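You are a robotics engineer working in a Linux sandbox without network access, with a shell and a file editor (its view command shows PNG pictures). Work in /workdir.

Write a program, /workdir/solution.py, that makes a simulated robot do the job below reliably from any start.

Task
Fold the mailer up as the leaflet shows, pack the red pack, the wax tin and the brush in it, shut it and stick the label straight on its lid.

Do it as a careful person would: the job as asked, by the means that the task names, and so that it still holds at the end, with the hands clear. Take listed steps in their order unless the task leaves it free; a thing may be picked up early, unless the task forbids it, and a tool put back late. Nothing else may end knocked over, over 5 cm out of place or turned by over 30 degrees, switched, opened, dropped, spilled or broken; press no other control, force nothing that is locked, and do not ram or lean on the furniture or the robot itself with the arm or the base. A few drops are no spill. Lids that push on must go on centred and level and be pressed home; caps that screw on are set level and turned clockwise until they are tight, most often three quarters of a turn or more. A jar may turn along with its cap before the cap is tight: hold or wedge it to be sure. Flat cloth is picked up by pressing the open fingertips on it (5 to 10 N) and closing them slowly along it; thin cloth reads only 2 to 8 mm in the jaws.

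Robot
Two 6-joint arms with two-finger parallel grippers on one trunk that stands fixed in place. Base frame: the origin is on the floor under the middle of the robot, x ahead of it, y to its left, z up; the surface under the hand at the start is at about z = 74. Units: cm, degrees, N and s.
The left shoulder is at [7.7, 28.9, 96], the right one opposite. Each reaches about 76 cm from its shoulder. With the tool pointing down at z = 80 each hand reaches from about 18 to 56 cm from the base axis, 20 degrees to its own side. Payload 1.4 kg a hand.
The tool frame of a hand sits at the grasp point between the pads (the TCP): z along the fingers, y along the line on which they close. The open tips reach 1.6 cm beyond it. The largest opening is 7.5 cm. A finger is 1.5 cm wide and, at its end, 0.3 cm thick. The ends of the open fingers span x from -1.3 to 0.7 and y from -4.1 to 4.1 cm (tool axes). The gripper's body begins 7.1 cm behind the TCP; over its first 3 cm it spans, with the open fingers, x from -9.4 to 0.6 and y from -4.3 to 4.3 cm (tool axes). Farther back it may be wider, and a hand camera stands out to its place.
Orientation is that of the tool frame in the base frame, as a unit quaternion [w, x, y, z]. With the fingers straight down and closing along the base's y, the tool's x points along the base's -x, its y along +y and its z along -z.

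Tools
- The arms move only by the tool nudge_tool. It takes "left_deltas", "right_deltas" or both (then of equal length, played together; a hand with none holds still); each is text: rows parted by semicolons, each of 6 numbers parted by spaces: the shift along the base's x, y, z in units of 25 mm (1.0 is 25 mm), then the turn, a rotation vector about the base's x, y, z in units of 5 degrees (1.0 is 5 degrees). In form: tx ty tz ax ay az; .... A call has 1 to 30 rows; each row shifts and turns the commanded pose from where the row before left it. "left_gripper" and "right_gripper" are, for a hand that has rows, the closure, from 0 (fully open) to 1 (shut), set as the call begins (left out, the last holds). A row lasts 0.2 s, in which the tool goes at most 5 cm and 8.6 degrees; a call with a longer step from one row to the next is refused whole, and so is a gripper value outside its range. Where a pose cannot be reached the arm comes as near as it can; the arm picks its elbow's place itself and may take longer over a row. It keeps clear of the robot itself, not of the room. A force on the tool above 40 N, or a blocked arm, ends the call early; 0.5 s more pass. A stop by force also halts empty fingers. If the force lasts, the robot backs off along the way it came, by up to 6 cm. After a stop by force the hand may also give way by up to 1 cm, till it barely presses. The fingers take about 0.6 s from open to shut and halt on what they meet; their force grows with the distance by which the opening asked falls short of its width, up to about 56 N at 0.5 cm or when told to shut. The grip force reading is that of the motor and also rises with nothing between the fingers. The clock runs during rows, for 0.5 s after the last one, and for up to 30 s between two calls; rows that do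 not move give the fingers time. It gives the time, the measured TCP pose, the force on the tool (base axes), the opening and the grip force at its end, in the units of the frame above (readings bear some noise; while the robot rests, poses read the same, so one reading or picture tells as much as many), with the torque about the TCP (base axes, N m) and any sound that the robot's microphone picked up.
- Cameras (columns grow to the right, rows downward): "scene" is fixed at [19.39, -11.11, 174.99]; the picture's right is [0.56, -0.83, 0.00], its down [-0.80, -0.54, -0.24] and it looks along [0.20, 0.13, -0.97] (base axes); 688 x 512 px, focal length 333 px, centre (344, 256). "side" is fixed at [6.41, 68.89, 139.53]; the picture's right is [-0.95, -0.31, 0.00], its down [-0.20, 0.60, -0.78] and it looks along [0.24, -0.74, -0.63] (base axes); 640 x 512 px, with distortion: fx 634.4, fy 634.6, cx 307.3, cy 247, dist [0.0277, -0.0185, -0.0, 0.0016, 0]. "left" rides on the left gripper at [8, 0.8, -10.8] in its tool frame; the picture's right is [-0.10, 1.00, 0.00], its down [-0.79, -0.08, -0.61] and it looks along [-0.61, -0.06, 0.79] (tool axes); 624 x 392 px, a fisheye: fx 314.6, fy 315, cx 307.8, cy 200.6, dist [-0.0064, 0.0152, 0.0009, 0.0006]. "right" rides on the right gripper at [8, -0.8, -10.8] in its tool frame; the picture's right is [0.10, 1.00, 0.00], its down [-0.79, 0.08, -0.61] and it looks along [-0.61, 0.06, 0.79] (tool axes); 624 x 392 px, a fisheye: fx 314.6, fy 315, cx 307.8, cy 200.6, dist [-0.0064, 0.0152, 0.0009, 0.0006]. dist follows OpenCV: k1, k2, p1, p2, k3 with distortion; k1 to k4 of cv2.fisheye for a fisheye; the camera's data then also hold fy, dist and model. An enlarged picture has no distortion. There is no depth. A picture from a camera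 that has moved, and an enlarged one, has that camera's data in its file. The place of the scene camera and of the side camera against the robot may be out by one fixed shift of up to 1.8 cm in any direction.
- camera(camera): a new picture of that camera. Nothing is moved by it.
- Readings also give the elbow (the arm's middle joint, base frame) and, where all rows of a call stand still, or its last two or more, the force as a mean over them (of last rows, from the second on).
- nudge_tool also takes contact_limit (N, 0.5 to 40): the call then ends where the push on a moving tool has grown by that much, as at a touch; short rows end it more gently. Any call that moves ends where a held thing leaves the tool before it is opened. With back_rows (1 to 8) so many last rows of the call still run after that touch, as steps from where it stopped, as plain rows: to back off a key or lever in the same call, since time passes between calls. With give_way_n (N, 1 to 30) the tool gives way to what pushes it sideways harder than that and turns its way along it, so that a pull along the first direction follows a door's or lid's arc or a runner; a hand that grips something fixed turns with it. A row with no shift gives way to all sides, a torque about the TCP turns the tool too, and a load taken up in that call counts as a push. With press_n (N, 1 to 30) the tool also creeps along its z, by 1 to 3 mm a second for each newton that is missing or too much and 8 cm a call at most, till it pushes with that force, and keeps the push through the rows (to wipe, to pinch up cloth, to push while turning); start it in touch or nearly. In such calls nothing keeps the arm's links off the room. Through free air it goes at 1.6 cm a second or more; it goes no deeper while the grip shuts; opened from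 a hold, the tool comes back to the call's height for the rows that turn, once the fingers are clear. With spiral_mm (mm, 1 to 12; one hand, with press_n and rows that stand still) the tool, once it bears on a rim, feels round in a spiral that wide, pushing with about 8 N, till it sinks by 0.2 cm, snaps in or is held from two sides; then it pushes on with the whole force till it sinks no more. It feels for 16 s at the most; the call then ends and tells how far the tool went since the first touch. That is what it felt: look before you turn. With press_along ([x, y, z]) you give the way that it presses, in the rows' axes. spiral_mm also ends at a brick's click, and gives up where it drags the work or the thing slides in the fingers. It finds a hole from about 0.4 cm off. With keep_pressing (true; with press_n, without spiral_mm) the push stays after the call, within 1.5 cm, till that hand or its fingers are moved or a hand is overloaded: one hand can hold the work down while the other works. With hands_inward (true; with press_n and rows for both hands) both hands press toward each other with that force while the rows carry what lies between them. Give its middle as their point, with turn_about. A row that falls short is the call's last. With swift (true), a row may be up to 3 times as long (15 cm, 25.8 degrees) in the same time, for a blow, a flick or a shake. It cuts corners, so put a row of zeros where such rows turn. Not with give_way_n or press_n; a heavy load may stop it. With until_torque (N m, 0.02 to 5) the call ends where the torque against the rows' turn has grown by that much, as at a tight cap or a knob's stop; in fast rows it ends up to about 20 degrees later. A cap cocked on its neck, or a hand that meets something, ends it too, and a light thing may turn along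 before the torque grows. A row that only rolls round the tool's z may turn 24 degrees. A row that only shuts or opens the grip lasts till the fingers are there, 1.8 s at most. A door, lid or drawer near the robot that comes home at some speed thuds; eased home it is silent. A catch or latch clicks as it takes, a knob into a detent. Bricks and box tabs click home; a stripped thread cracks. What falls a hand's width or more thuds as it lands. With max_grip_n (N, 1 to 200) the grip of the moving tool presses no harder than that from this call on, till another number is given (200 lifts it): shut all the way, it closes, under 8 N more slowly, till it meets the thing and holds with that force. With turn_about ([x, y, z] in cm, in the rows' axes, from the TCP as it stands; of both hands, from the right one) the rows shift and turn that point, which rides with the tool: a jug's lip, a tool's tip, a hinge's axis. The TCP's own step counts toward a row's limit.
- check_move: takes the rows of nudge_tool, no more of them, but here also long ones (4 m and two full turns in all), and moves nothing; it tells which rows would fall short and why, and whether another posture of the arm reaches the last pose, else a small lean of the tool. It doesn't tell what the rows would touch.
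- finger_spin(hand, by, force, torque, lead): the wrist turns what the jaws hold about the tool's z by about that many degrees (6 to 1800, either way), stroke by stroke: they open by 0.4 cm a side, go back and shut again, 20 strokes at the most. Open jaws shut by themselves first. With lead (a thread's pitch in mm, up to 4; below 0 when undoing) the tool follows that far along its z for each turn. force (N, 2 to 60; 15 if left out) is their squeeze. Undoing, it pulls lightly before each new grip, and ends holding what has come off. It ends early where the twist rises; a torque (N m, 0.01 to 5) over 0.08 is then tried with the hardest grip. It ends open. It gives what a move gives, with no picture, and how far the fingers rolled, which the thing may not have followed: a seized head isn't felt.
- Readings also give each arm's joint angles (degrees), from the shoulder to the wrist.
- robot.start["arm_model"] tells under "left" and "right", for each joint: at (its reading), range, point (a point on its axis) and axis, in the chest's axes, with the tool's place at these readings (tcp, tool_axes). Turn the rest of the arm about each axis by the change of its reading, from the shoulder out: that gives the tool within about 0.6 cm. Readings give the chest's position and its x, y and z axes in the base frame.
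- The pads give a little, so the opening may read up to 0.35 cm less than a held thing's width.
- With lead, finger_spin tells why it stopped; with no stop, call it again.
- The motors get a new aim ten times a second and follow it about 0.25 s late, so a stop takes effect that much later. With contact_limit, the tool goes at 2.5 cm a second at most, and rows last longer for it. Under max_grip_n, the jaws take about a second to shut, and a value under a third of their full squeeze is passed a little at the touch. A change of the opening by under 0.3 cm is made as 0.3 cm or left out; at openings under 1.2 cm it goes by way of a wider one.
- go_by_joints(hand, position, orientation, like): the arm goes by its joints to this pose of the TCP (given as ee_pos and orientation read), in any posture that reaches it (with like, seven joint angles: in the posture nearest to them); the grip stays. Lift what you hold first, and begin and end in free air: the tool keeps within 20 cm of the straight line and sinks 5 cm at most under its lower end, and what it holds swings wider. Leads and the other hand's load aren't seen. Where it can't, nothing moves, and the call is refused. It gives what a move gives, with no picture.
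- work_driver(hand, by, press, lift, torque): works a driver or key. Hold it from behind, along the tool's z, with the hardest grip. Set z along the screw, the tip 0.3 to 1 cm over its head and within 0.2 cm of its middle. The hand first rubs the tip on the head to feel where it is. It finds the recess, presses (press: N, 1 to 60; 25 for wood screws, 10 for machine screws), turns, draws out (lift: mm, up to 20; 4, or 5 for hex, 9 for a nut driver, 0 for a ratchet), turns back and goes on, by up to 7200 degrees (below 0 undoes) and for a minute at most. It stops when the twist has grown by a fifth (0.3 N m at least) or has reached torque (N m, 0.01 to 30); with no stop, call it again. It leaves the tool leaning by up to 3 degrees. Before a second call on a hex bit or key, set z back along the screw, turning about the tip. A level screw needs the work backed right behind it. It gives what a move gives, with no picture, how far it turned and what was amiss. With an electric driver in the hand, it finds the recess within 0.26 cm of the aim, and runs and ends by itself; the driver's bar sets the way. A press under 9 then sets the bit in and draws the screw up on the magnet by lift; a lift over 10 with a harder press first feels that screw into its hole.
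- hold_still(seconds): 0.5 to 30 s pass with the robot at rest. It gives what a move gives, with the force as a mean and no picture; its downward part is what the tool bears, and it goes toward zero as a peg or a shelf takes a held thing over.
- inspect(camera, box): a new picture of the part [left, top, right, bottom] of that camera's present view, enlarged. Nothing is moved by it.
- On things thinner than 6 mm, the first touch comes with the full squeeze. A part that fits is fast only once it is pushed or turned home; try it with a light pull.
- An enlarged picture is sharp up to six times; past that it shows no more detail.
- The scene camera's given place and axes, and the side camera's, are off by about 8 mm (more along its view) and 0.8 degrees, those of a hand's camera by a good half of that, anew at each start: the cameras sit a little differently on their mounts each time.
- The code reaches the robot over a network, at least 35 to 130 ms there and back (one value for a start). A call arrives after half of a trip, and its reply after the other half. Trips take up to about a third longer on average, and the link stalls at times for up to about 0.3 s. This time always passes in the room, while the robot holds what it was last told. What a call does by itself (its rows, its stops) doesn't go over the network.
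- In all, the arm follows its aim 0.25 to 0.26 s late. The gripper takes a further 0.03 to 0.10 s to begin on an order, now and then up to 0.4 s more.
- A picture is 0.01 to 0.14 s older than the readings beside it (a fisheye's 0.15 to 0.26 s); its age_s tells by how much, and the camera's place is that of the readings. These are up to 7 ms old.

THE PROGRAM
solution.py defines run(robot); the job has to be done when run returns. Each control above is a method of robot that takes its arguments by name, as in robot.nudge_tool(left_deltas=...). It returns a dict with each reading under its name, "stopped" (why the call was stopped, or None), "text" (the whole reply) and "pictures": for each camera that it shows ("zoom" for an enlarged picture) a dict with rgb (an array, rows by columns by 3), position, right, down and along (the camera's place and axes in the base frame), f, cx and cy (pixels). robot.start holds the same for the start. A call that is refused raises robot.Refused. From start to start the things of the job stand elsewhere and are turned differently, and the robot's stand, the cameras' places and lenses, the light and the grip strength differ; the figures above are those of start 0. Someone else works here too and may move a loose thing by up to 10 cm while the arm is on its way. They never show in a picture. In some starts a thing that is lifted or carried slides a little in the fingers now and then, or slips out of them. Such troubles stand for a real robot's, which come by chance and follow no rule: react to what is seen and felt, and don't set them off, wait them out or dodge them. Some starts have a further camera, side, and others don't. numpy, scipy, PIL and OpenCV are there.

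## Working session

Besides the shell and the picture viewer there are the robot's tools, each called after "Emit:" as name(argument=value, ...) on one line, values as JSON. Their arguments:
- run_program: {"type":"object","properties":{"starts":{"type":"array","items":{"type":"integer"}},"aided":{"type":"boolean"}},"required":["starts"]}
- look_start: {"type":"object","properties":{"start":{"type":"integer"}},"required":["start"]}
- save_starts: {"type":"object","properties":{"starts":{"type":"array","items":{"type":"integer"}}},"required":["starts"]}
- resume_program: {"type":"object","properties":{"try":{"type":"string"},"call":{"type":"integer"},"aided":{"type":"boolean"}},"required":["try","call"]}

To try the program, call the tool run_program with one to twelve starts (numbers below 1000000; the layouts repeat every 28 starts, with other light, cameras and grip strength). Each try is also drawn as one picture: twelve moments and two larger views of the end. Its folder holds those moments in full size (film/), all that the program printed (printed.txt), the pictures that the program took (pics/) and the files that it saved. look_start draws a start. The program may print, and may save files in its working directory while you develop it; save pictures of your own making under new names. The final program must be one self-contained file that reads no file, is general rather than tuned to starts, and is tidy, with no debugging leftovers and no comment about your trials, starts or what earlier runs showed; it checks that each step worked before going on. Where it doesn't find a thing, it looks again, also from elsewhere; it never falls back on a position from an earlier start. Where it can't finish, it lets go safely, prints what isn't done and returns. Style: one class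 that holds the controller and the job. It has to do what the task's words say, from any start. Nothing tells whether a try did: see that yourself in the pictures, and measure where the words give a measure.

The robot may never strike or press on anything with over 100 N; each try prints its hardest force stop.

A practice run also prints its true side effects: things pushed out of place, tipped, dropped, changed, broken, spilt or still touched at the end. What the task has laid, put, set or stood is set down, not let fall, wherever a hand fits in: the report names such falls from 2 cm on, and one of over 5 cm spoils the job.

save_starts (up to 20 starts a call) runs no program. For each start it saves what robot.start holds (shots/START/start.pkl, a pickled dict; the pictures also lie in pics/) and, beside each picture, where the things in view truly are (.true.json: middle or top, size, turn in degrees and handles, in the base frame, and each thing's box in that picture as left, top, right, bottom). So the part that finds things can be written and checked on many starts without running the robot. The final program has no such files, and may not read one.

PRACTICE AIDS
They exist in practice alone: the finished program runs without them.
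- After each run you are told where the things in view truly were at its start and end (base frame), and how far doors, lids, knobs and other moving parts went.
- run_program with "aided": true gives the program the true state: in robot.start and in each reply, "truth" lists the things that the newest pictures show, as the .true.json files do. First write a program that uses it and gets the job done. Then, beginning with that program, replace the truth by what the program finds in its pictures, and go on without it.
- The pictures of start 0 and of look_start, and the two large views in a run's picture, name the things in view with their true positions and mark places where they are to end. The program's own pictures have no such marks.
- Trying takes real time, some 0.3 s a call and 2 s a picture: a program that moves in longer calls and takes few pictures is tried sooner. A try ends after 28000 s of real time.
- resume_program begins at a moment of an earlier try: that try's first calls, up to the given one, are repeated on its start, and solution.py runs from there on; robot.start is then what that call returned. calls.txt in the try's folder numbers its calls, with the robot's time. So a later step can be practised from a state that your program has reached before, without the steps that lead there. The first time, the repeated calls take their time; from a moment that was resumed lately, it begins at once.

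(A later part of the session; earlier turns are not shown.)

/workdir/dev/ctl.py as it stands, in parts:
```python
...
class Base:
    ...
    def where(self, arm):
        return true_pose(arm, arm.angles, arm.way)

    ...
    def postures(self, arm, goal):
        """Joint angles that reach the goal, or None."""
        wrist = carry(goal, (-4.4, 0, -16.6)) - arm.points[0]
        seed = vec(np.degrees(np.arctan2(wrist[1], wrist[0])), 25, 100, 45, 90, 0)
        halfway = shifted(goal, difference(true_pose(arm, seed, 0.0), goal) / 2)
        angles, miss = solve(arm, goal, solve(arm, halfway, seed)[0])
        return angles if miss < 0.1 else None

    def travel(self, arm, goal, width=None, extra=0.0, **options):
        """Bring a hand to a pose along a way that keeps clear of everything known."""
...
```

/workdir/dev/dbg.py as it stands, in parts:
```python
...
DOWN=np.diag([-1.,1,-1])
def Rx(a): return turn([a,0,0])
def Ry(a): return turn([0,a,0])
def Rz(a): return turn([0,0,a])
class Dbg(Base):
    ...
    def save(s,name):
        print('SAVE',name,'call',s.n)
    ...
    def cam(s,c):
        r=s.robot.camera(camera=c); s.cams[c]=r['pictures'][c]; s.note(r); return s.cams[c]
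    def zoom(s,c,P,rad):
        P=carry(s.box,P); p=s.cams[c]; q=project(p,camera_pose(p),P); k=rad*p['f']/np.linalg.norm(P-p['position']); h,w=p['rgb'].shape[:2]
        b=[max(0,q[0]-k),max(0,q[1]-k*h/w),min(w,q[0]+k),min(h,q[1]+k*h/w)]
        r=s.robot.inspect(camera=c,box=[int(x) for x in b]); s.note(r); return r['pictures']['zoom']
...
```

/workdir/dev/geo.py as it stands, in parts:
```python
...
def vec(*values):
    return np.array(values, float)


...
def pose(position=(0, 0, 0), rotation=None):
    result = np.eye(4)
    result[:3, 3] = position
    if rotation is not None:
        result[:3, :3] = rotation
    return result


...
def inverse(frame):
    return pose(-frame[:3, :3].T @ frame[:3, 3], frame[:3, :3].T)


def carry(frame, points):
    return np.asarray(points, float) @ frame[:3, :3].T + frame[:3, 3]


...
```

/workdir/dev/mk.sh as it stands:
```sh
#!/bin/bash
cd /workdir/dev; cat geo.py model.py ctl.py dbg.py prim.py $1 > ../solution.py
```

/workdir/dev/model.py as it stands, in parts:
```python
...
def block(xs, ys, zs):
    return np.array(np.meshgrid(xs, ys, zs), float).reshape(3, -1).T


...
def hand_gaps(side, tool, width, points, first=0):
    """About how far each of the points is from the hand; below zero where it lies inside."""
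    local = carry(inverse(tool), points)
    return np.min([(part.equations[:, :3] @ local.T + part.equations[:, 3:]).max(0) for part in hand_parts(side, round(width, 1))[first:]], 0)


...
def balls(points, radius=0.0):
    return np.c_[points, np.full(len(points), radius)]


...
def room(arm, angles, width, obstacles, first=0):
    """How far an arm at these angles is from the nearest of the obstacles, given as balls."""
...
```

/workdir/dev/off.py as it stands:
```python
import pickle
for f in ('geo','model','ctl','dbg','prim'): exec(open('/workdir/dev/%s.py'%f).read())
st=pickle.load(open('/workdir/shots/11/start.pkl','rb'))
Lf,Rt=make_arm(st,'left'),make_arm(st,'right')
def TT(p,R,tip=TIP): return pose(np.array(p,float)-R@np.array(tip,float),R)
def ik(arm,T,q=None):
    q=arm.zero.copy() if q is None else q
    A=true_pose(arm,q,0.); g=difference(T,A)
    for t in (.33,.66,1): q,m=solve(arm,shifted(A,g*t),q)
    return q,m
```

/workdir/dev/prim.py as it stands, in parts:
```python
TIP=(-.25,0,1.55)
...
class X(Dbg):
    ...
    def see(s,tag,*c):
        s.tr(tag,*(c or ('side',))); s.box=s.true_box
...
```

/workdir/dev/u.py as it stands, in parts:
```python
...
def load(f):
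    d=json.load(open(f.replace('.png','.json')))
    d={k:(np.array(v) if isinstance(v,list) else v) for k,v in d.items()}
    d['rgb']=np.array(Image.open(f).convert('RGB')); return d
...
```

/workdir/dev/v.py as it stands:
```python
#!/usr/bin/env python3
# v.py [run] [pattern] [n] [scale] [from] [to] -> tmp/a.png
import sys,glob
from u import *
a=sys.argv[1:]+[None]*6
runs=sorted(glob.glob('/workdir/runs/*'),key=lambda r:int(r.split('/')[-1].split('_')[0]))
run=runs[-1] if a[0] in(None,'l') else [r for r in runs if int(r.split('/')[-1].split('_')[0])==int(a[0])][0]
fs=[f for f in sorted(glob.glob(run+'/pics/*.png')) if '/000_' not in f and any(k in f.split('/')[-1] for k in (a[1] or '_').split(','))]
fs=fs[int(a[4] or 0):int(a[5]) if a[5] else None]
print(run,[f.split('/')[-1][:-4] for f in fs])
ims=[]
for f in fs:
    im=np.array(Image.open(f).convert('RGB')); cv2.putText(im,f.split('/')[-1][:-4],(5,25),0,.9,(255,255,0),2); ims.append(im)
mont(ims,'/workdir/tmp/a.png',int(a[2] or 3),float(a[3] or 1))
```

Emit:
resume_program(try="079_start11", call=659, aided=true)

```text
start 11: the program ran to its end; ended at 1053 s after 73 calls; force stops 0; side effects: so tin was dropped, not set down; wax tin was let fall 8 cm into its place; picture: runs/081_start11/film.png
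truly, at the start (base frame, cm): mailer middle [40.7, 4.3, 74.1], turned -89.0 degrees; red pack middle [36.5, -25.7, 74.8], turned -16.0 degrees; mailer inside top [41.1, 4.3, 74.3], turned -89.0 degrees; wax tin middle [55.3, -17.1, 74.8], turned 142.0 degrees; brush middle [45.2, -26.0, 74.9], turned 73.0 degrees; label middle [39.4, 39.2, 81.5], turned -87.0 degrees; mailer right inner wall middle [40.9, -15.6, 74.1], turned to 0.0 degrees (shut 90.0, open 0.0); mailer left front ear middle [31.9, 16.2, 74.1], turned to -0.0 degrees (shut 90.0, open 0.0); mailer front wall middle [31.9, 4.2, 74.1], turned to 0.0 degrees (shut 90.0, open 0.0); mailer right wall top middle [40.8, -12.2, 74.1], turned to 0.0 degrees (shut 90.0, open 0.0); mailer right outer wall middle [40.8, -8.7, 74.1], turned to -0.0 degrees (shut 90.0, open 0.0); mailer right front ear middle [32.1, -7.8, 74.1], turned to -0.0 degrees (shut 90.0, open 0.0); mailer left outer wall middle [40.5, 17.3, 74.1], turned to -0.0 degrees (shut 90.0, open 0.0); mailer left wall top middle [40.5, 20.8, 74.1], turned to 0.0 degrees (shut 90.0, open 0.0); mailer left inner wall middle [40.5, 24.2, 74.1], turned to 0.0 degrees (shut 90.0, open 0.0); mailer right back ear middle [49.5, -7.6, 74.1], turned to 0.0 degrees (shut 90.0, open 0.0)
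truly, at the end (base frame, cm): label middle [39.4, 39.2, 81.5], turned -87.0 degrees; mailer lid middle [40.0, -2.8, 80.3], turned to 90.4 degrees (shut 90.0, open 0.0); mailer tuck flap middle [34.6, -3.0, 77.3], turned to 89.2 degrees (shut 90.0, open 0.0); mailer front wall middle [34.3, -3.0, 77.3], turned to 89.2 degrees (shut 90.0, open 0.0); mailer left wall top middle [39.5, 6.7, 80.5], turned to 81.0 degrees (shut 90.0, open 0.0); mailer right wall top middle [40.4, -12.3, 80.5], turned to 81.7 degrees (shut 90.0, open 0.0); mailer left lid wing middle [39.6, 5.6, 78.0], turned to 97.0 degrees (shut 90.0, open 0.0); mailer back wall middle [45.5, -2.5, 77.3], turned to 91.1 degrees (shut 90.0, open 0.0); mailer left inner wall middle [39.5, 6.3, 77.5], turned to 98.3 degrees (shut 90.0, open 0.0); mailer left front ear middle [36.3, 6.6, 77.2], turned to 89.5 degrees (shut 90.0, open 0.0); mailer right inner wall middle [40.4, -11.9, 77.5], turned to 97.6 degrees (shut 90.0, open 0.0); mailer left outer wall middle [39.5, 7.0, 77.3], turned to 89.6 degrees (shut 90.0, open 0.0); mailer right outer wall middle [40.4, -12.6, 77.3], turned to 89.6 degrees (shut 90.0, open 0.0); mailer leaflet middle [82.7, -7.5, 87.3], turned -111.0 degrees; label feeder middle [43.4, 39.3, 77.7], turned -87.0 degrees
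truly, parts that move: mailer right inner wall turns from 90 (shut) to 0 (open) degrees: 0 at the start, 0 to 97.6 on the way, 97.6 at the end; mailer left front ear turns from 90 (shut) to 0 (open) degrees: -0 at the start, -0 to 89.5 on the way, 89.5 at the end; mailer front wall turns from 90 (shut) to 0 (open) degrees: 0 at the start, 0 to 89.5 on the way, 89.2 at the end; mailer right wall top turns from 90 (shut) to 0 (open) degrees: 0 at the start, 0 to 81.7 on the way, 81.7 at the end; mailer right outer wall turns from 90 (shut) to 0 (open) degrees: -0 at the start, -0 to 89.6 on the way, 89.6 at the end; mailer right front ear turns from 90 (shut) to 0 (open) degrees: -0 at the start, -0 to 89.5 on the way, 89.5 at the end; mailer left outer wall turns from 90 (shut) to 0 (open) degrees: -0 at the start, -0 to 89.6 on the way, 89.6 at the end; mailer left wall top turns from 90 (shut) to 0 (open) degrees: 0 at the start, 0 to 81 on the way, 81 at the end
 662 (38.7 -2.9 0.1 y3 t0) BW=91 FW=90 LIW=98 LLW=97 LWT=81 L=33 RIW=98 RLW=103 ROW=90 RWT=82 TF=106
stop 670 (38.7 -2.9 0.1 y3 t0) LOW=90 L=35
SAVE stop call 670
t42 674 (40.2 -2.9 0.1 y3 t0) LFE=90 L=39 TF=115
t49 678 (40.2 -2.9 0.1 y3 t0) L=45
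t55 682 (40.5 -2.9 0.1 y3 t0) L=48
t61 686 (40.7 -2.9 0.1 y3 t0) L=54 RFE=90
t66 690 (40.9 -3.0 0.1 y4 t0) L=56
t71 694 (41.3 -3.1 0.1 y4 t0) L=60
SAVE in call 694
down 698 (41.4 -3.1 0.1 y4 t0) L=71 TF=111
[ 1.39 -0.15  8.78]
down 702 (40.1 -2.9 0.1 y3 t0) L=86 TF=94
free 707 (40.0 -2.8 0.1 y3 t0)
F4 715 (40.0 -2.8 0.1 y3 t0) L=89 TF=90
F10 719 (40.0 -2.8 0.1 y3 t0) RLW=105
F16 723 (40.0 -2.8 0.1 y3 t0) RLW=108
free 728 (40.0 -2.8 0.1 y3 t0) RLW=109
later 732 (40.0 -2.8 0.1 y3 t0)
SAVE shut call 732
```

```bash
cd /workdir/dev; cat > /tmp/r.py <<'E'
import sys; sys.path.insert(0,'/workdir/dev')
from off import *
import json
B=Base.__new__(Base)
def H(h,dip,k): return Rz(h)@Ry(dip)@Rx(90*k)@Ry(-90)@DOWN
print(H(0,0,1))
for s in range(28):
    T={}
    for c in('scene','side','left'):
        d=json.load(open(f'/workdir/shots/{s}/pics/000_{c}.true.json')); T.update({t['name']:t for t in (d if isinstance(d,list) else d['things'])})
    if 'label' not in T: print(s,None); continue
    t=T['label']; h=t['yaw']+90; p=vec(*t['centre'])-Rz(h)[:,0]*2.7; o=[]
    for k in (1,-1):
        for dip in (10,25,40,55):
            G=TT(p,H(h,dip,k)); q=B.postures(Lf,G)
            body=np.vstack([balls(block((15.5,13,10,7,4),np.arange(-42,42,2),(80.2,82.7,85.2)),2),balls(block(6,(-30,30),(88,92,96)),7.5)])
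            o.append('   --   ' if q is None else '%3d %4.1f'%(q[2],room(Lf,q,2,body)))
        o.append('|')
    print('%2d'%s,p[:2].round(),'%3d'%h,*o)
E
python3 /tmp/r.py
cat > e1.py <<'E'
def go(robot):
    b=s=X(robot,('081',732)); L,R=b.left,b.right; b.see('','side','scene')
    t=b.things['label']; F=pose(t['centre'],Rz(t['yaw']+90)); print(b.things.get('label feeder'),t)
    for p,Rr in (((-3,-1,4),Rz(80)@Ry(-50)@DOWN),((-1,0,5),Rz(0)@Ry(-25)@DOWN)):
        b.travel(L,F@pose(p,Rr),7.5); b.cam('left'); b.zoom('left',carry(inverse(b.box)@F,(-1,0,0)),6)
E
./mk.sh e1.py
```

```text
[[-0.  0.  1.]
 [ 1.  0.  0.]
 [-0.  1. -0.]]
 0 [36. 33.]   2    --       --       --    160  3.2 |    --       --       --    158  3.5 |
 1 [41. 19.]   0    --    157  0.3 150  3.0 137  4.0 |    --       --    160  2.6 146  4.0 |
 2 [37. 36.]  29    --    167  0.1 159  2.5 148  4.0 |    --       --       --    157  4.0 |
 3 [41. 37.]  25    --    162  3.1 154  4.0 142  4.0 |    --       --    163  2.2 149  4.0 |
 4 [42. 41.] -34    --       --       --       --    | 128  4.0 124  4.0 119  4.0 113  4.0 |
 5 [32. 45.]   3    --       --       --       --    |    --    164 -1.4 157  0.6 147  3.8 |
 6 [52. 32.]  17    --    139  4.0 130  4.0 116  4.0 |    --    147  4.0 138  4.0 124  4.0 |
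 7 [41. 36.]  23    --    163  2.6 156  4.0 143  4.0 |    --       --    164  1.9 150  4.0 |
 8 [30. 31.]  -1    --       --       --    170 -2.1 |    --       --       --    168 -1.5 |
 9 [23. 36.]  20    --       --       --       --    |    --       --       --       --    |
10 [31. 41.] -17    --       --       --       --    | 155 -3.2 153 -2.0 150 -0.3 144  1.1 |
11 [37. 39.]   3    --       --       --    157  4.0 |    --    170 -3.9 162 -0.5 150  4.0 |
12 [52. 34.]  17    --    140  4.0 131  4.0 117  4.0 |    --    146  4.0 138  4.0 124  4.0 |
13 [54. 30.]  36 120  2.5 117  4.0 109  4.0  96  4.0 |    --    135  4.0    --       --    |
14 [30. 48.]  33    --       --       --    160  2.7 |    --       --       --    158  2.2 |
15 [40. 32.]  -5    --       --    166  1.2 152  4.0 |    --       --    161  1.9 148  4.0 |
16 [41. 33.]  21    --    161  2.7 154  4.0 141  4.0 |    --       --    163  2.2 150  4.0 |
17 [43. 46.]  -2    --    157  2.7 150  4.0 137  4.0 |    --    144  4.0 136  4.0 124  4.0 |
18 [38. 26.]  35 149  0.8 146  1.1 141  4.0 134  4.0 |    --       --       --       --    |
19 [23. 44.]   5    --       --       --       --    | 162 -4.3 164 -3.0 162 -2.9 157 -0.6 |
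20 [45. 43.]   9    --    157  4.0 149  4.0 135  4.0 |    --    152  4.0 144  4.0 130  4.0 |
21 [47. 38.]  -7    --    157  4.0 149  4.0 136  4.0 |    --    147  4.0 139  4.0 126  4.0 |
22 [36. 40.]  -2    --       --       --    158  3.5 |    --    166 -3.3 159 -0.3 147  4.0 |
23 [26. 35.]  11    --       --       --       --    |    --       --       --       --    |
24 [46. 37.]  32    --    146  4.0 138  4.0 125  4.0 |    --    158  4.0 150  4.0 137  4.0 |
25 [38. 34.] -23    --       --       --       --    |    --    157  0.1 150  2.9 140  4.0 |
26 [51. 37.] -19    --    145  4.0 137  4.0    --    | 132  4.0 131  4.0 123  4.0 110  4.0 |
27 [38. 26.]  18    --    161 -1.0 154  2.0 143  4.0 |    --       --    168 -0.4 156  4.0 |
```

Emit:
resume_program(try="081_start11", call=732, aided=true)

```text
start 11: the program ran to its end; ended at 1064 s after 8 calls; force stops 0; side effects: so tin was dropped, not set down; wax tin was let fall 8 cm into its place; picture: runs/082_start11/film.png
truly, at the start (base frame, cm): mailer middle [40.7, 4.3, 74.1], turned -89.0 degrees; red pack middle [36.5, -25.7, 74.8], turned -16.0 degrees; mailer inside top [41.1, 4.3, 74.3], turned -89.0 degrees; wax tin middle [55.3, -17.1, 74.8], turned 142.0 degrees; brush middle [45.2, -26.0, 74.9], turned 73.0 degrees; label middle [39.4, 39.2, 81.5], turned -87.0 degrees; mailer right inner wall middle [40.9, -15.6, 74.1], turned to 0.0 degrees (shut 90.0, open 0.0); mailer left front ear middle [31.9, 16.2, 74.1], turned to -0.0 degrees (shut 90.0, open 0.0); mailer front wall middle [31.9, 4.2, 74.1], turned to 0.0 degrees (shut 90.0, open 0.0); mailer right wall top middle [40.8, -12.2, 74.1], turned to 0.0 degrees (shut 90.0, open 0.0); mailer right outer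 wall middle [40.8, -8.7, 74.1], turned to -0.0 degrees (shut 90.0, open 0.0); mailer right front ear middle [32.1, -7.8, 74.1], turned to -0.0 degrees (shut 90.0, open 0.0); mailer left outer wall middle [40.5, 17.3, 74.1], turned to -0.0 degrees (shut 90.0, open 0.0); mailer left wall top middle [40.5, 20.8, 74.1], turned to 0.0 degrees (shut 90.0, open 0.0); mailer left inner wall middle [40.5, 24.2, 74.1], turned to 0.0 degrees (shut 90.0, open 0.0); mailer right back ear middle [49.5, -7.6, 74.1], turned to 0.0 degrees (shut 90.0, open 0.0)
truly, at the end (base frame, cm): mailer middle [40.0, -2.8, 74.1], turned -87.0 degrees; mailer inside top [40.4, -2.8, 74.3], turned -87.0 degrees; label middle [39.4, 39.2, 81.5], turned -87.0 degrees; label feeder middle [43.4, 39.3, 77.7], turned -87.0 degrees; mailer right wall top middle [40.4, -12.3, 80.5], turned to 81.7 degrees (shut 90.0, open 0.0); mailer right outer wall middle [40.4, -12.6, 77.3], turned to 89.6 degrees (shut 90.0, open 0.0); mailer right inner wall middle [40.4, -11.9, 77.5], turned to 97.6 degrees (shut 90.0, open 0.0); mailer lid middle [40.0, -2.8, 80.3], turned to 90.4 degrees (shut 90.0, open 0.0); mailer back wall middle [45.5, -2.5, 77.3], turned to 91.1 degrees (shut 90.0, open 0.0); mailer tuck flap middle [34.6, -3.0, 77.3], turned to 89.2 degrees (shut 90.0, open 0.0); mailer front wall middle [34.3, -3.0, 77.3], turned to 89.2 degrees (shut 90.0, open 0.0); mailer left wall top middle [39.5, 6.7, 80.5], turned to 81.0 degrees (shut 90.0, open 0.0); mailer left outer wall middle [39.5, 7.0, 77.3], turned to 89.6 degrees (shut 90.0, open 0.0); mailer left lid wing middle [39.6, 5.6, 78.0], turned to 97.0 degrees (shut 90.0, open 0.0); mailer left inner wall middle [39.5, 6.3, 77.5], turned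 to 98.3 degrees (shut 90.0, open 0.0); mailer leaflet middle [82.7, -7.5, 87.3], turned -111.0 degrees
truly, parts that move: mailer right inner wall turns from 90 (shut) to 0 (open) degrees: 0 at the start, 0 to 97.6 on the way, 97.6 at the end; mailer left front ear turns from 90 (shut) to 0 (open) degrees: -0 at the start, -0 to 89.5 on the way, 89.5 at the end; mailer front wall turns from 90 (shut) to 0 (open) degrees: 0 at the start, 0 to 89.5 on the way, 89.2 at the end; mailer right wall top turns from 90 (shut) to 0 (open) degrees: 0 at the start, 0 to 81.7 on the way, 81.7 at the end; mailer right outer wall turns from 90 (shut) to 0 (open) degrees: -0 at the start, -0 to 89.6 on the way, 89.6 at the end; mailer right front ear turns from 90 (shut) to 0 (open) degrees: -0 at the start, -0 to -0 on the way, -0 at the end; mailer left outer wall turns from 90 (shut) to 0 (open) degrees: -0 at the start, -0 to 89.6 on the way, 89.6 at the end; mailer left wall top turns from 90 (shut) to 0 (open) degrees: 0 at the start, 0 to 81 on the way, 81 at the end
 734 (40.0 -2.8 0.1 y3 t0) BW=91 FW=89 LFE=90 LIW=98 LLW=97 LOW=90 LWT=81 L=90 RIW=98 RLW=109 ROW=90 RWT=82 TF=89
{'name': 'label feeder', 'centre': [43.4, 39.3, 77.7], 'size': [12.0, 11.8, 7.5], 'yaw': -87.0, 'tilt': 0, 'foot_top_z': [74.0, 81.5]} {'name': 'label', 'centre': [39.4, 39.2, 81.5], 'size': [5.0, 8.5, 0.0], 'yaw': -87.0, 'tilt': 0, 'foot_top_z': [81.4, 81.6]}
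```

```bash
cd /workdir/dev; python3 v.py 82 left,zoom 2 1
```

```text
/workdir/runs/082_start11 ['830_left', '831_zoom', '833_left', '834_zoom']
```

View /workdir/tmp/a.png

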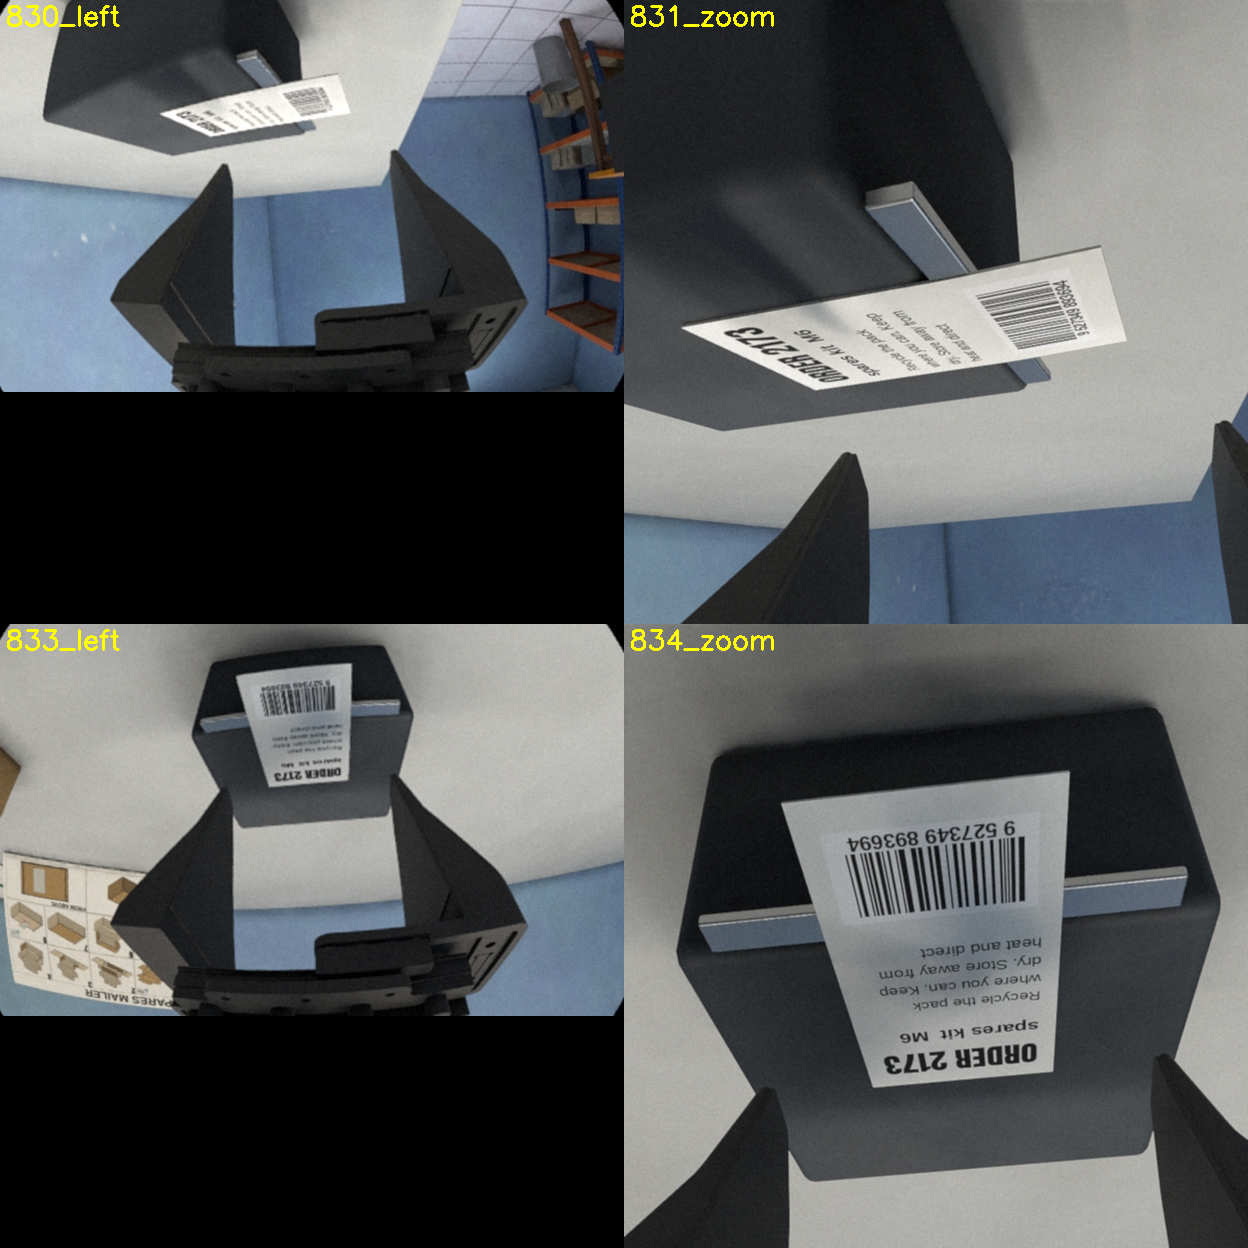

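```bash
cd /workdir/dev; cat > /tmp/r.py <<'E'
import sys; sys.path.insert(0,'/workdir/dev')
from off import *
import json
B=Base.__new__(Base)
def H(h,dip,psi,k): return Rz(h)@Ry(dip)@Rz(psi)@Rx(90*k)@Ry(-90)@DOWN
body=np.vstack([balls(block((15.5,13,10,7,4),np.arange(-42,42,2),(80.2,82.7,85.2)),2),balls(block(6,(-30,30),(88,92,96)),6)])
for s in range(28):
    T={}
    for c in('scene','side','left'):
        d=json.load(open(f'/workdir/shots/{s}/pics/000_{c}.true.json')); T.update({t['name']:t for t in (d if isinstance(d,list) else d['things'])})
    t=T['label']; h=t['yaw']+90; p=vec(*t['centre'])-Rz(h)[:,0]*2.5; o=[]
    F=balls(carry(pose(t['centre'],Rz(h)),block(np.linspace(-1.4,9.4,7),np.linspace(-5.5,5.5,9),(-.5,-2,-4))),.5)
    for arm in (Lf,Rt):
      for dip in (0,25,45,60,75):
        best=None
        for k in (1,-1):
          for psi in range(-90,91,15):
            if arm is Rt and psi<0: continue
            G=TT(p,H(h,dip,psi,k))
            if np.linalg.norm(carry(G,(-4.4,0,-16.6))-arm.points[1])>58 or (hand_gaps(arm.side,G,2,F[:,:3],2)).min()<.6: continue
            q=B.postures(arm,G)
            if q is not None and room(arm,q,2,body)>1:
                c=(max(q[2],135)+abs(psi)*.01,q[2],psi,k); best=min(best or c,c)
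        o.append('    --    ' if best is None else '%3d %3d %2d'%best[1:])
      o.append('|')
    print('%2d'%s,p[:2].round(),'%3d'%h,*o,sep=' ,')
E
python3 /tmp/r.py
```

```text
 0 ,[36. 33.] ,  2 ,    --     ,146  45  1 ,130 -45 -1 ,123 -45 -1 ,133 -15 -1 ,| , 78  75 -1 , 81  75 -1 , 61  45 -1 , 49  45 -1 , 20  45 -1 ,|
 1 ,[41. 19.] ,  0 ,    --     ,128  30  1 ,133  15  1 ,132   0  1 ,116   0  1 ,| ,    --     , 44   0 -1 , 64  15 -1 , 45  15 -1 , 58  30 -1 ,|
 2 ,[38. 36.] , 29 ,    --     ,134  30  1 ,126  30  1 ,132  15  1 ,128   0  1 ,| , 61  30  1 , 61  15  1 , 42  30  1 ,    --     ,    --     ,|
 3 ,[41. 37.] , 25 ,    --     ,110  45  1 ,124  30  1 ,127  15  1 ,120   0  1 ,| , 44  15  1 , 44  15  1 ,    --     ,    --     ,    --     ,|
 4 ,[43. 41.] ,-34 ,    --     ,124   0 -1 ,117   0 -1 ,110   0 -1 ,100   0 -1 ,| ,    --     ,    --     ,    --     ,    --     ,    --     ,|
 5 ,[32. 45.] ,  3 ,    --     ,100 -45 -1 ,121 -30 -1 ,130 -15 -1 ,131   0 -1 ,| ,    --     ,    --     ,    --     ,    --     ,    --     ,|
 6 ,[52. 32.] , 17 ,100  45  1 ,127  15  1 ,126   0  1 ,110   0  1 , 90   0  1 ,| ,    --     ,    --     ,    --     ,    --     ,    --     ,|
 7 ,[41. 36.] , 23 ,    --     ,112  45  1 ,125  30  1 ,128  15  1 ,122   0  1 ,| , 51  15  1 , 51  15  1 , 39  60 -1 ,    --     ,    --     ,|
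 8 ,[31. 31.] , -1 ,    --     ,    --     ,    --     ,132 -45 -1 ,136 -30 -1 ,| ,    --     ,    --     , 74  45 -1 , 24  30 -1 , 58  45 -1 ,|
 9 ,[23. 36.] , 20 ,    --     ,    --     ,    --     ,    --     ,    --     ,| ,    --     ,    --     ,    --     ,    --     ,    --     ,|
10 ,[31. 41.] ,-17 ,    --     ,    --     ,131 -15 -1 ,126 -15 -1 ,132   0 -1 ,| ,    --     ,    --     ,    --     ,    --     ,    --     ,|
11 ,[37. 39.] ,  3 ,    --     ,117 -45 -1 ,132 -30 -1 ,122 -30 -1 ,129   0 -1 ,| ,    --     , 49  45  1 , 47  75 -1 ,    --     ,    --     ,|
12 ,[52. 34.] , 17 ,102  45  1 ,129  15  1 ,127   0  1 ,111   0  1 , 91   0  1 ,| ,    --     ,    --     ,    --     ,    --     ,    --     ,|
13 ,[54. 31.] , 36 ,102  15  1 ,117   0  1 ,104   0  1 , 90   0  1 , 71   0  1 ,| ,    --     ,    --     ,    --     ,    --     ,    --     ,|
14 ,[30. 48.] , 33 ,    --     ,    --     ,129 -45 -1 ,122 -45 -1 ,132 -15 -1 ,| ,    --     ,    --     ,    --     ,    --     ,    --     ,|
15 ,[40. 32.] , -5 ,    --     ,124 -45 -1 ,134 -30 -1 ,124 -30 -1 ,127   0 -1 ,| , 72  45  1 , 58  45 -1 , 50  45 -1 , 36  45 -1 , 54  60 -1 ,|
16 ,[41. 33.] , 21 ,    --     ,132  30  1 ,122  30  1 ,126  15  1 ,120   0  1 ,| , 64  15  1 , 65  15  1 , 30  30 -1 , 38  60 -1 ,    --     ,|
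17 ,[44. 46.] , -2 ,    --     ,130 -15 -1 ,132   0 -1 ,119   0 -1 ,103   0 -1 ,| ,    --     ,    --     ,    --     ,    --     ,    --     ,|
18 ,[38. 26.] , 35 ,    --     ,124  15  1 ,121  15  1 ,131   0  1 ,121   0  1 ,| , 94  15  1 , 93   0  1 , 49   0 -1 , 43   0  1 , 35  60 -1 ,|
19 ,[24. 44.] ,  5 ,    --     ,    --     ,128 -30 -1 ,126 -30 -1 ,133 -15 -1 ,| ,    --     ,    --     ,    --     ,    --     ,    --     ,|
20 ,[45. 43.] ,  9 ,    --     ,129 -30 -1 ,130 -15 -1 ,124   0 -1 ,106   0 -1 ,| ,    --     ,    --     ,    --     ,    --     ,    --     ,|
21 ,[47. 38.] , -7 ,    --     ,118 -30 -1 ,123 -15 -1 ,121   0 -1 ,103   0 -1 ,| ,    --     ,    --     ,    --     ,    --     ,    --     ,|
22 ,[36. 40.] , -2 ,    --     ,105 -45 -1 ,124 -30 -1 ,131 -15 -1 ,129   0 -1 ,| ,    --     ,    --     ,    --     ,    --     ,    --     ,|
23 ,[27. 35.] , 11 ,    --     ,    --     ,    --     ,142  45  1 ,142 -30 -1 ,| ,    --     ,    --     ,    --     ,    --     , 34  45 -1 ,|
24 ,[46. 37.] , 32 ,    --     ,132  15  1 ,134   0  1 ,120   0  1 ,103   0  1 ,| ,    --     ,    --     ,    --     ,    --     ,    --     ,|
25 ,[38. 34.] ,-23 ,    --     ,116 -30 -1 ,131 -15 -1 ,122 -15 -1 ,123   0 -1 ,| ,    --     , 69  90 -1 , 49  60 -1 , 49  60 -1 , 48  60 -1 ,|
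26 ,[51. 37.] ,-19 ,104 -30 -1 ,131   0 -1 ,119   0 -1 ,104   0 -1 , 86   0 -1 ,| ,    --     ,    --     ,    --     ,    --     ,    --     ,|
27 ,[38. 26.] , 18 ,    --     ,124  30  1 ,118  30  1 ,126  15  1 ,125   0  1 ,| , 95  30  1 , 75  15 -1 , 56  15 -1 , 57  30 -1 , 52  45 -1 ,|
```

```bash
cd /workdir/dev; cat > e1.py <<'E'
def H(h,dip,psi,k): return Rz(h)@Ry(dip)@Rz(psi)@Rx(90*k)@Ry(-90)@DOWN
def go(robot):
    b=s=X(robot,('081',732)); L,R=b.left,b.right; b.see('','side','scene')
    t=b.things.pop('label'); F=pose(t['centre'],Rz(t['yaw']+90)); Rr=H(0,65,-10,-1)
    P=lambda x,z:F@pose(vec(x,0,z)-Rr@TIP,Rr)
    def look(tag):
        b.cam('left'); b.zoom('side',carry(inverse(b.box)@b.where(L),(0,0,3)),9); print(tag,b.n,L.width,b.reply['left_force'],{k:v for k,v in b.things.get('label',{}).items() if k not in('size','name','box')})
    b.travel(L,P(-3.6,3),4,within=.2); b.go(L,P(-3.2,-.8),speed=4); look('down')
    b.go(L,P(-2.7,0),speed=3,grip=0,max_grip_n=30,rest=6); look('shut'); b.save('pinched')
    b.go(L,P(-2.2,2),speed=3); look('up2')
    b.go(L,P(-.8,5),speed=3); look('up5')
    b.go(L,P(1,10),speed=3); look('up10'); b.save('lifted')
E
./mk.sh e1.py
```

```text
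(no output)
```

Emit:
resume_program(try="081_start11", call=732, aided=true)

```text
start 11: the program ran to its end; ended at 1072 s after 19 calls; force stops 0; side effects: so label is still touched; so tin was dropped, not set down; wax tin was let fall 8 cm into its place; picture: runs/083_start11/film.png
truly, at the start (base frame, cm): mailer middle [40.7, 4.3, 74.1], turned -89.0 degrees; red pack middle [36.5, -25.7, 74.8], turned -16.0 degrees; mailer inside top [41.1, 4.3, 74.3], turned -89.0 degrees; wax tin middle [55.3, -17.1, 74.8], turned 142.0 degrees; brush middle [45.2, -26.0, 74.9], turned 73.0 degrees; label middle [39.4, 39.2, 81.5], turned -87.0 degrees; mailer right inner wall middle [40.9, -15.6, 74.1], turned to 0.0 degrees (shut 90.0, open 0.0); mailer left front ear middle [31.9, 16.2, 74.1], turned to -0.0 degrees (shut 90.0, open 0.0); mailer front wall middle [31.9, 4.2, 74.1], turned to 0.0 degrees (shut 90.0, open 0.0); mailer right wall top middle [40.8, -12.2, 74.1], turned to 0.0 degrees (shut 90.0, open 0.0); mailer right outer wall middle [40.8, -8.7, 74.1], turned to -0.0 degrees (shut 90.0, open 0.0); mailer right front ear middle [32.1, -7.8, 74.1], turned to -0.0 degrees (shut 90.0, open 0.0); mailer left outer wall middle [40.5, 17.3, 74.1], turned to -0.0 degrees (shut 90.0, open 0.0); mailer left wall top middle [40.5, 20.8, 74.1], turned to 0.0 degrees (shut 90.0, open 0.0); mailer left inner wall middle [40.5, 24.2, 74.1], turned to 0.0 degrees (shut 90.0, open 0.0); mailer right back ear middle [49.5, -7.6, 74.1], turned to 0.0 degrees (shut 90.0, open 0.0)
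truly, at the end (base frame, cm): label middle [41.9, 39.5, 88.5], turned -87.0 degrees; label feeder middle [43.4, 39.3, 77.7], turned -87.0 degrees; mailer right wall top middle [40.4, -12.3, 80.5], turned to 81.7 degrees (shut 90.0, open 0.0); mailer right outer wall middle [40.4, -12.6, 77.3], turned to 89.6 degrees (shut 90.0, open 0.0); mailer right inner wall middle [40.4, -11.9, 77.5], turned to 97.6 degrees (shut 90.0, open 0.0); mailer lid middle [40.0, -2.8, 80.3], turned to 90.4 degrees (shut 90.0, open 0.0); mailer back wall middle [45.5, -2.5, 77.3], turned to 91.1 degrees (shut 90.0, open 0.0); mailer tuck flap middle [34.6, -3.0, 77.3], turned to 89.2 degrees (shut 90.0, open 0.0); mailer front wall middle [34.3, -3.0, 77.3], turned to 89.2 degrees (shut 90.0, open 0.0); mailer left lid wing middle [39.6, 5.6, 78.0], turned to 97.0 degrees (shut 90.0, open 0.0); mailer left wall top middle [39.5, 6.7, 80.5], turned to 81.0 degrees (shut 90.0, open 0.0); mailer left inner wall middle [39.5, 6.3, 77.5], turned to 98.3 degrees (shut 90.0, open 0.0); mailer left outer wall middle [39.5, 7.0, 77.3], turned to 89.6 degrees (shut 90.0, open 0.0); mailer leaflet middle [82.7, -7.5, 87.3], turned -111.0 degrees
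truly, parts that move: mailer right inner wall turns from 90 (shut) to 0 (open) degrees: 0 at the start, 0 to 97.6 on the way, 97.6 at the end; mailer left front ear turns from 90 (shut) to 0 (open) degrees: -0 at the start, -0 to 89.5 on the way, 89.5 at the end; mailer front wall turns from 90 (shut) to 0 (open) degrees: 0 at the start, 0 to 89.2 on the way, 89.2 at the end; mailer right wall top turns from 90 (shut) to 0 (open) degrees: 0 at the start, 0 to 81.7 on the way, 81.7 at the end; mailer right outer wall turns from 90 (shut) to 0 (open) degrees: -0 at the start, -0 to 89.6 on the way, 89.6 at the end; mailer right front ear turns from 90 (shut) to 0 (open) degrees: -0 at the start, -0 to -0 on the way, -0 at the end; mailer left outer wall turns from 90 (shut) to 0 (open) degrees: -0 at the start, -0 to 89.6 on the way, 89.6 at the end; mailer left wall top turns from 90 (shut) to 0 (open) degrees: 0 at the start, 0 to 81 on the way, 81 at the end
 734 BW=91 FW=89 LFE=90 LIW=98 LLW=97 LOW=90 LWT=81 L=90 RIW=98 ROW=90 RWT=82 TF=89
down 739 3.99 [-4.9, 1.0, 9.3] {'centre': [39.4, 39.2, 81.5], 'yaw': -87.0, 'tilt': 0, 'foot_top_z': [81.3, 81.6]}
shut 742 0.03 [-4.6, -0.6, 4.6] {'centre': [40.2, 39.3, 82.8], 'yaw': -87.0, 'tilt': 0, 'foot_top_z': [81.5, 84.1]}
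SAVE pinched call 742
up2 745 0.03 [-1.2, 0.5, -2.2] {'centre': [40.7, 39.6, 83.1], 'yaw': -87.0, 'tilt': 10, 'foot_top_z': [81.5, 84.6]}
up5 748 0.03 [0.2, 0.8, -3.5] {'centre': [41.3, 39.4, 84.5], 'yaw': -87.0, 'tilt': 43, 'foot_top_z': [81.5, 87.5]}
up10 751 0.03 [0.0, 0.9, -3.4] {'centre': [41.9, 39.5, 88.5], 'yaw': -87.0, 'tilt': 68, 'foot_top_z': [84.6, 92.5]}
SAVE lifted call 751
```

```bash
cd /workdir/dev; python3 v.py l left,zoom 4 .7
```

```text
/workdir/runs/083_start11 ['833_left', '834_zoom', '836_left', '837_zoom', '839_left', '840_zoom', '842_left', '843_zoom', '845_left', '846_zoom']
```

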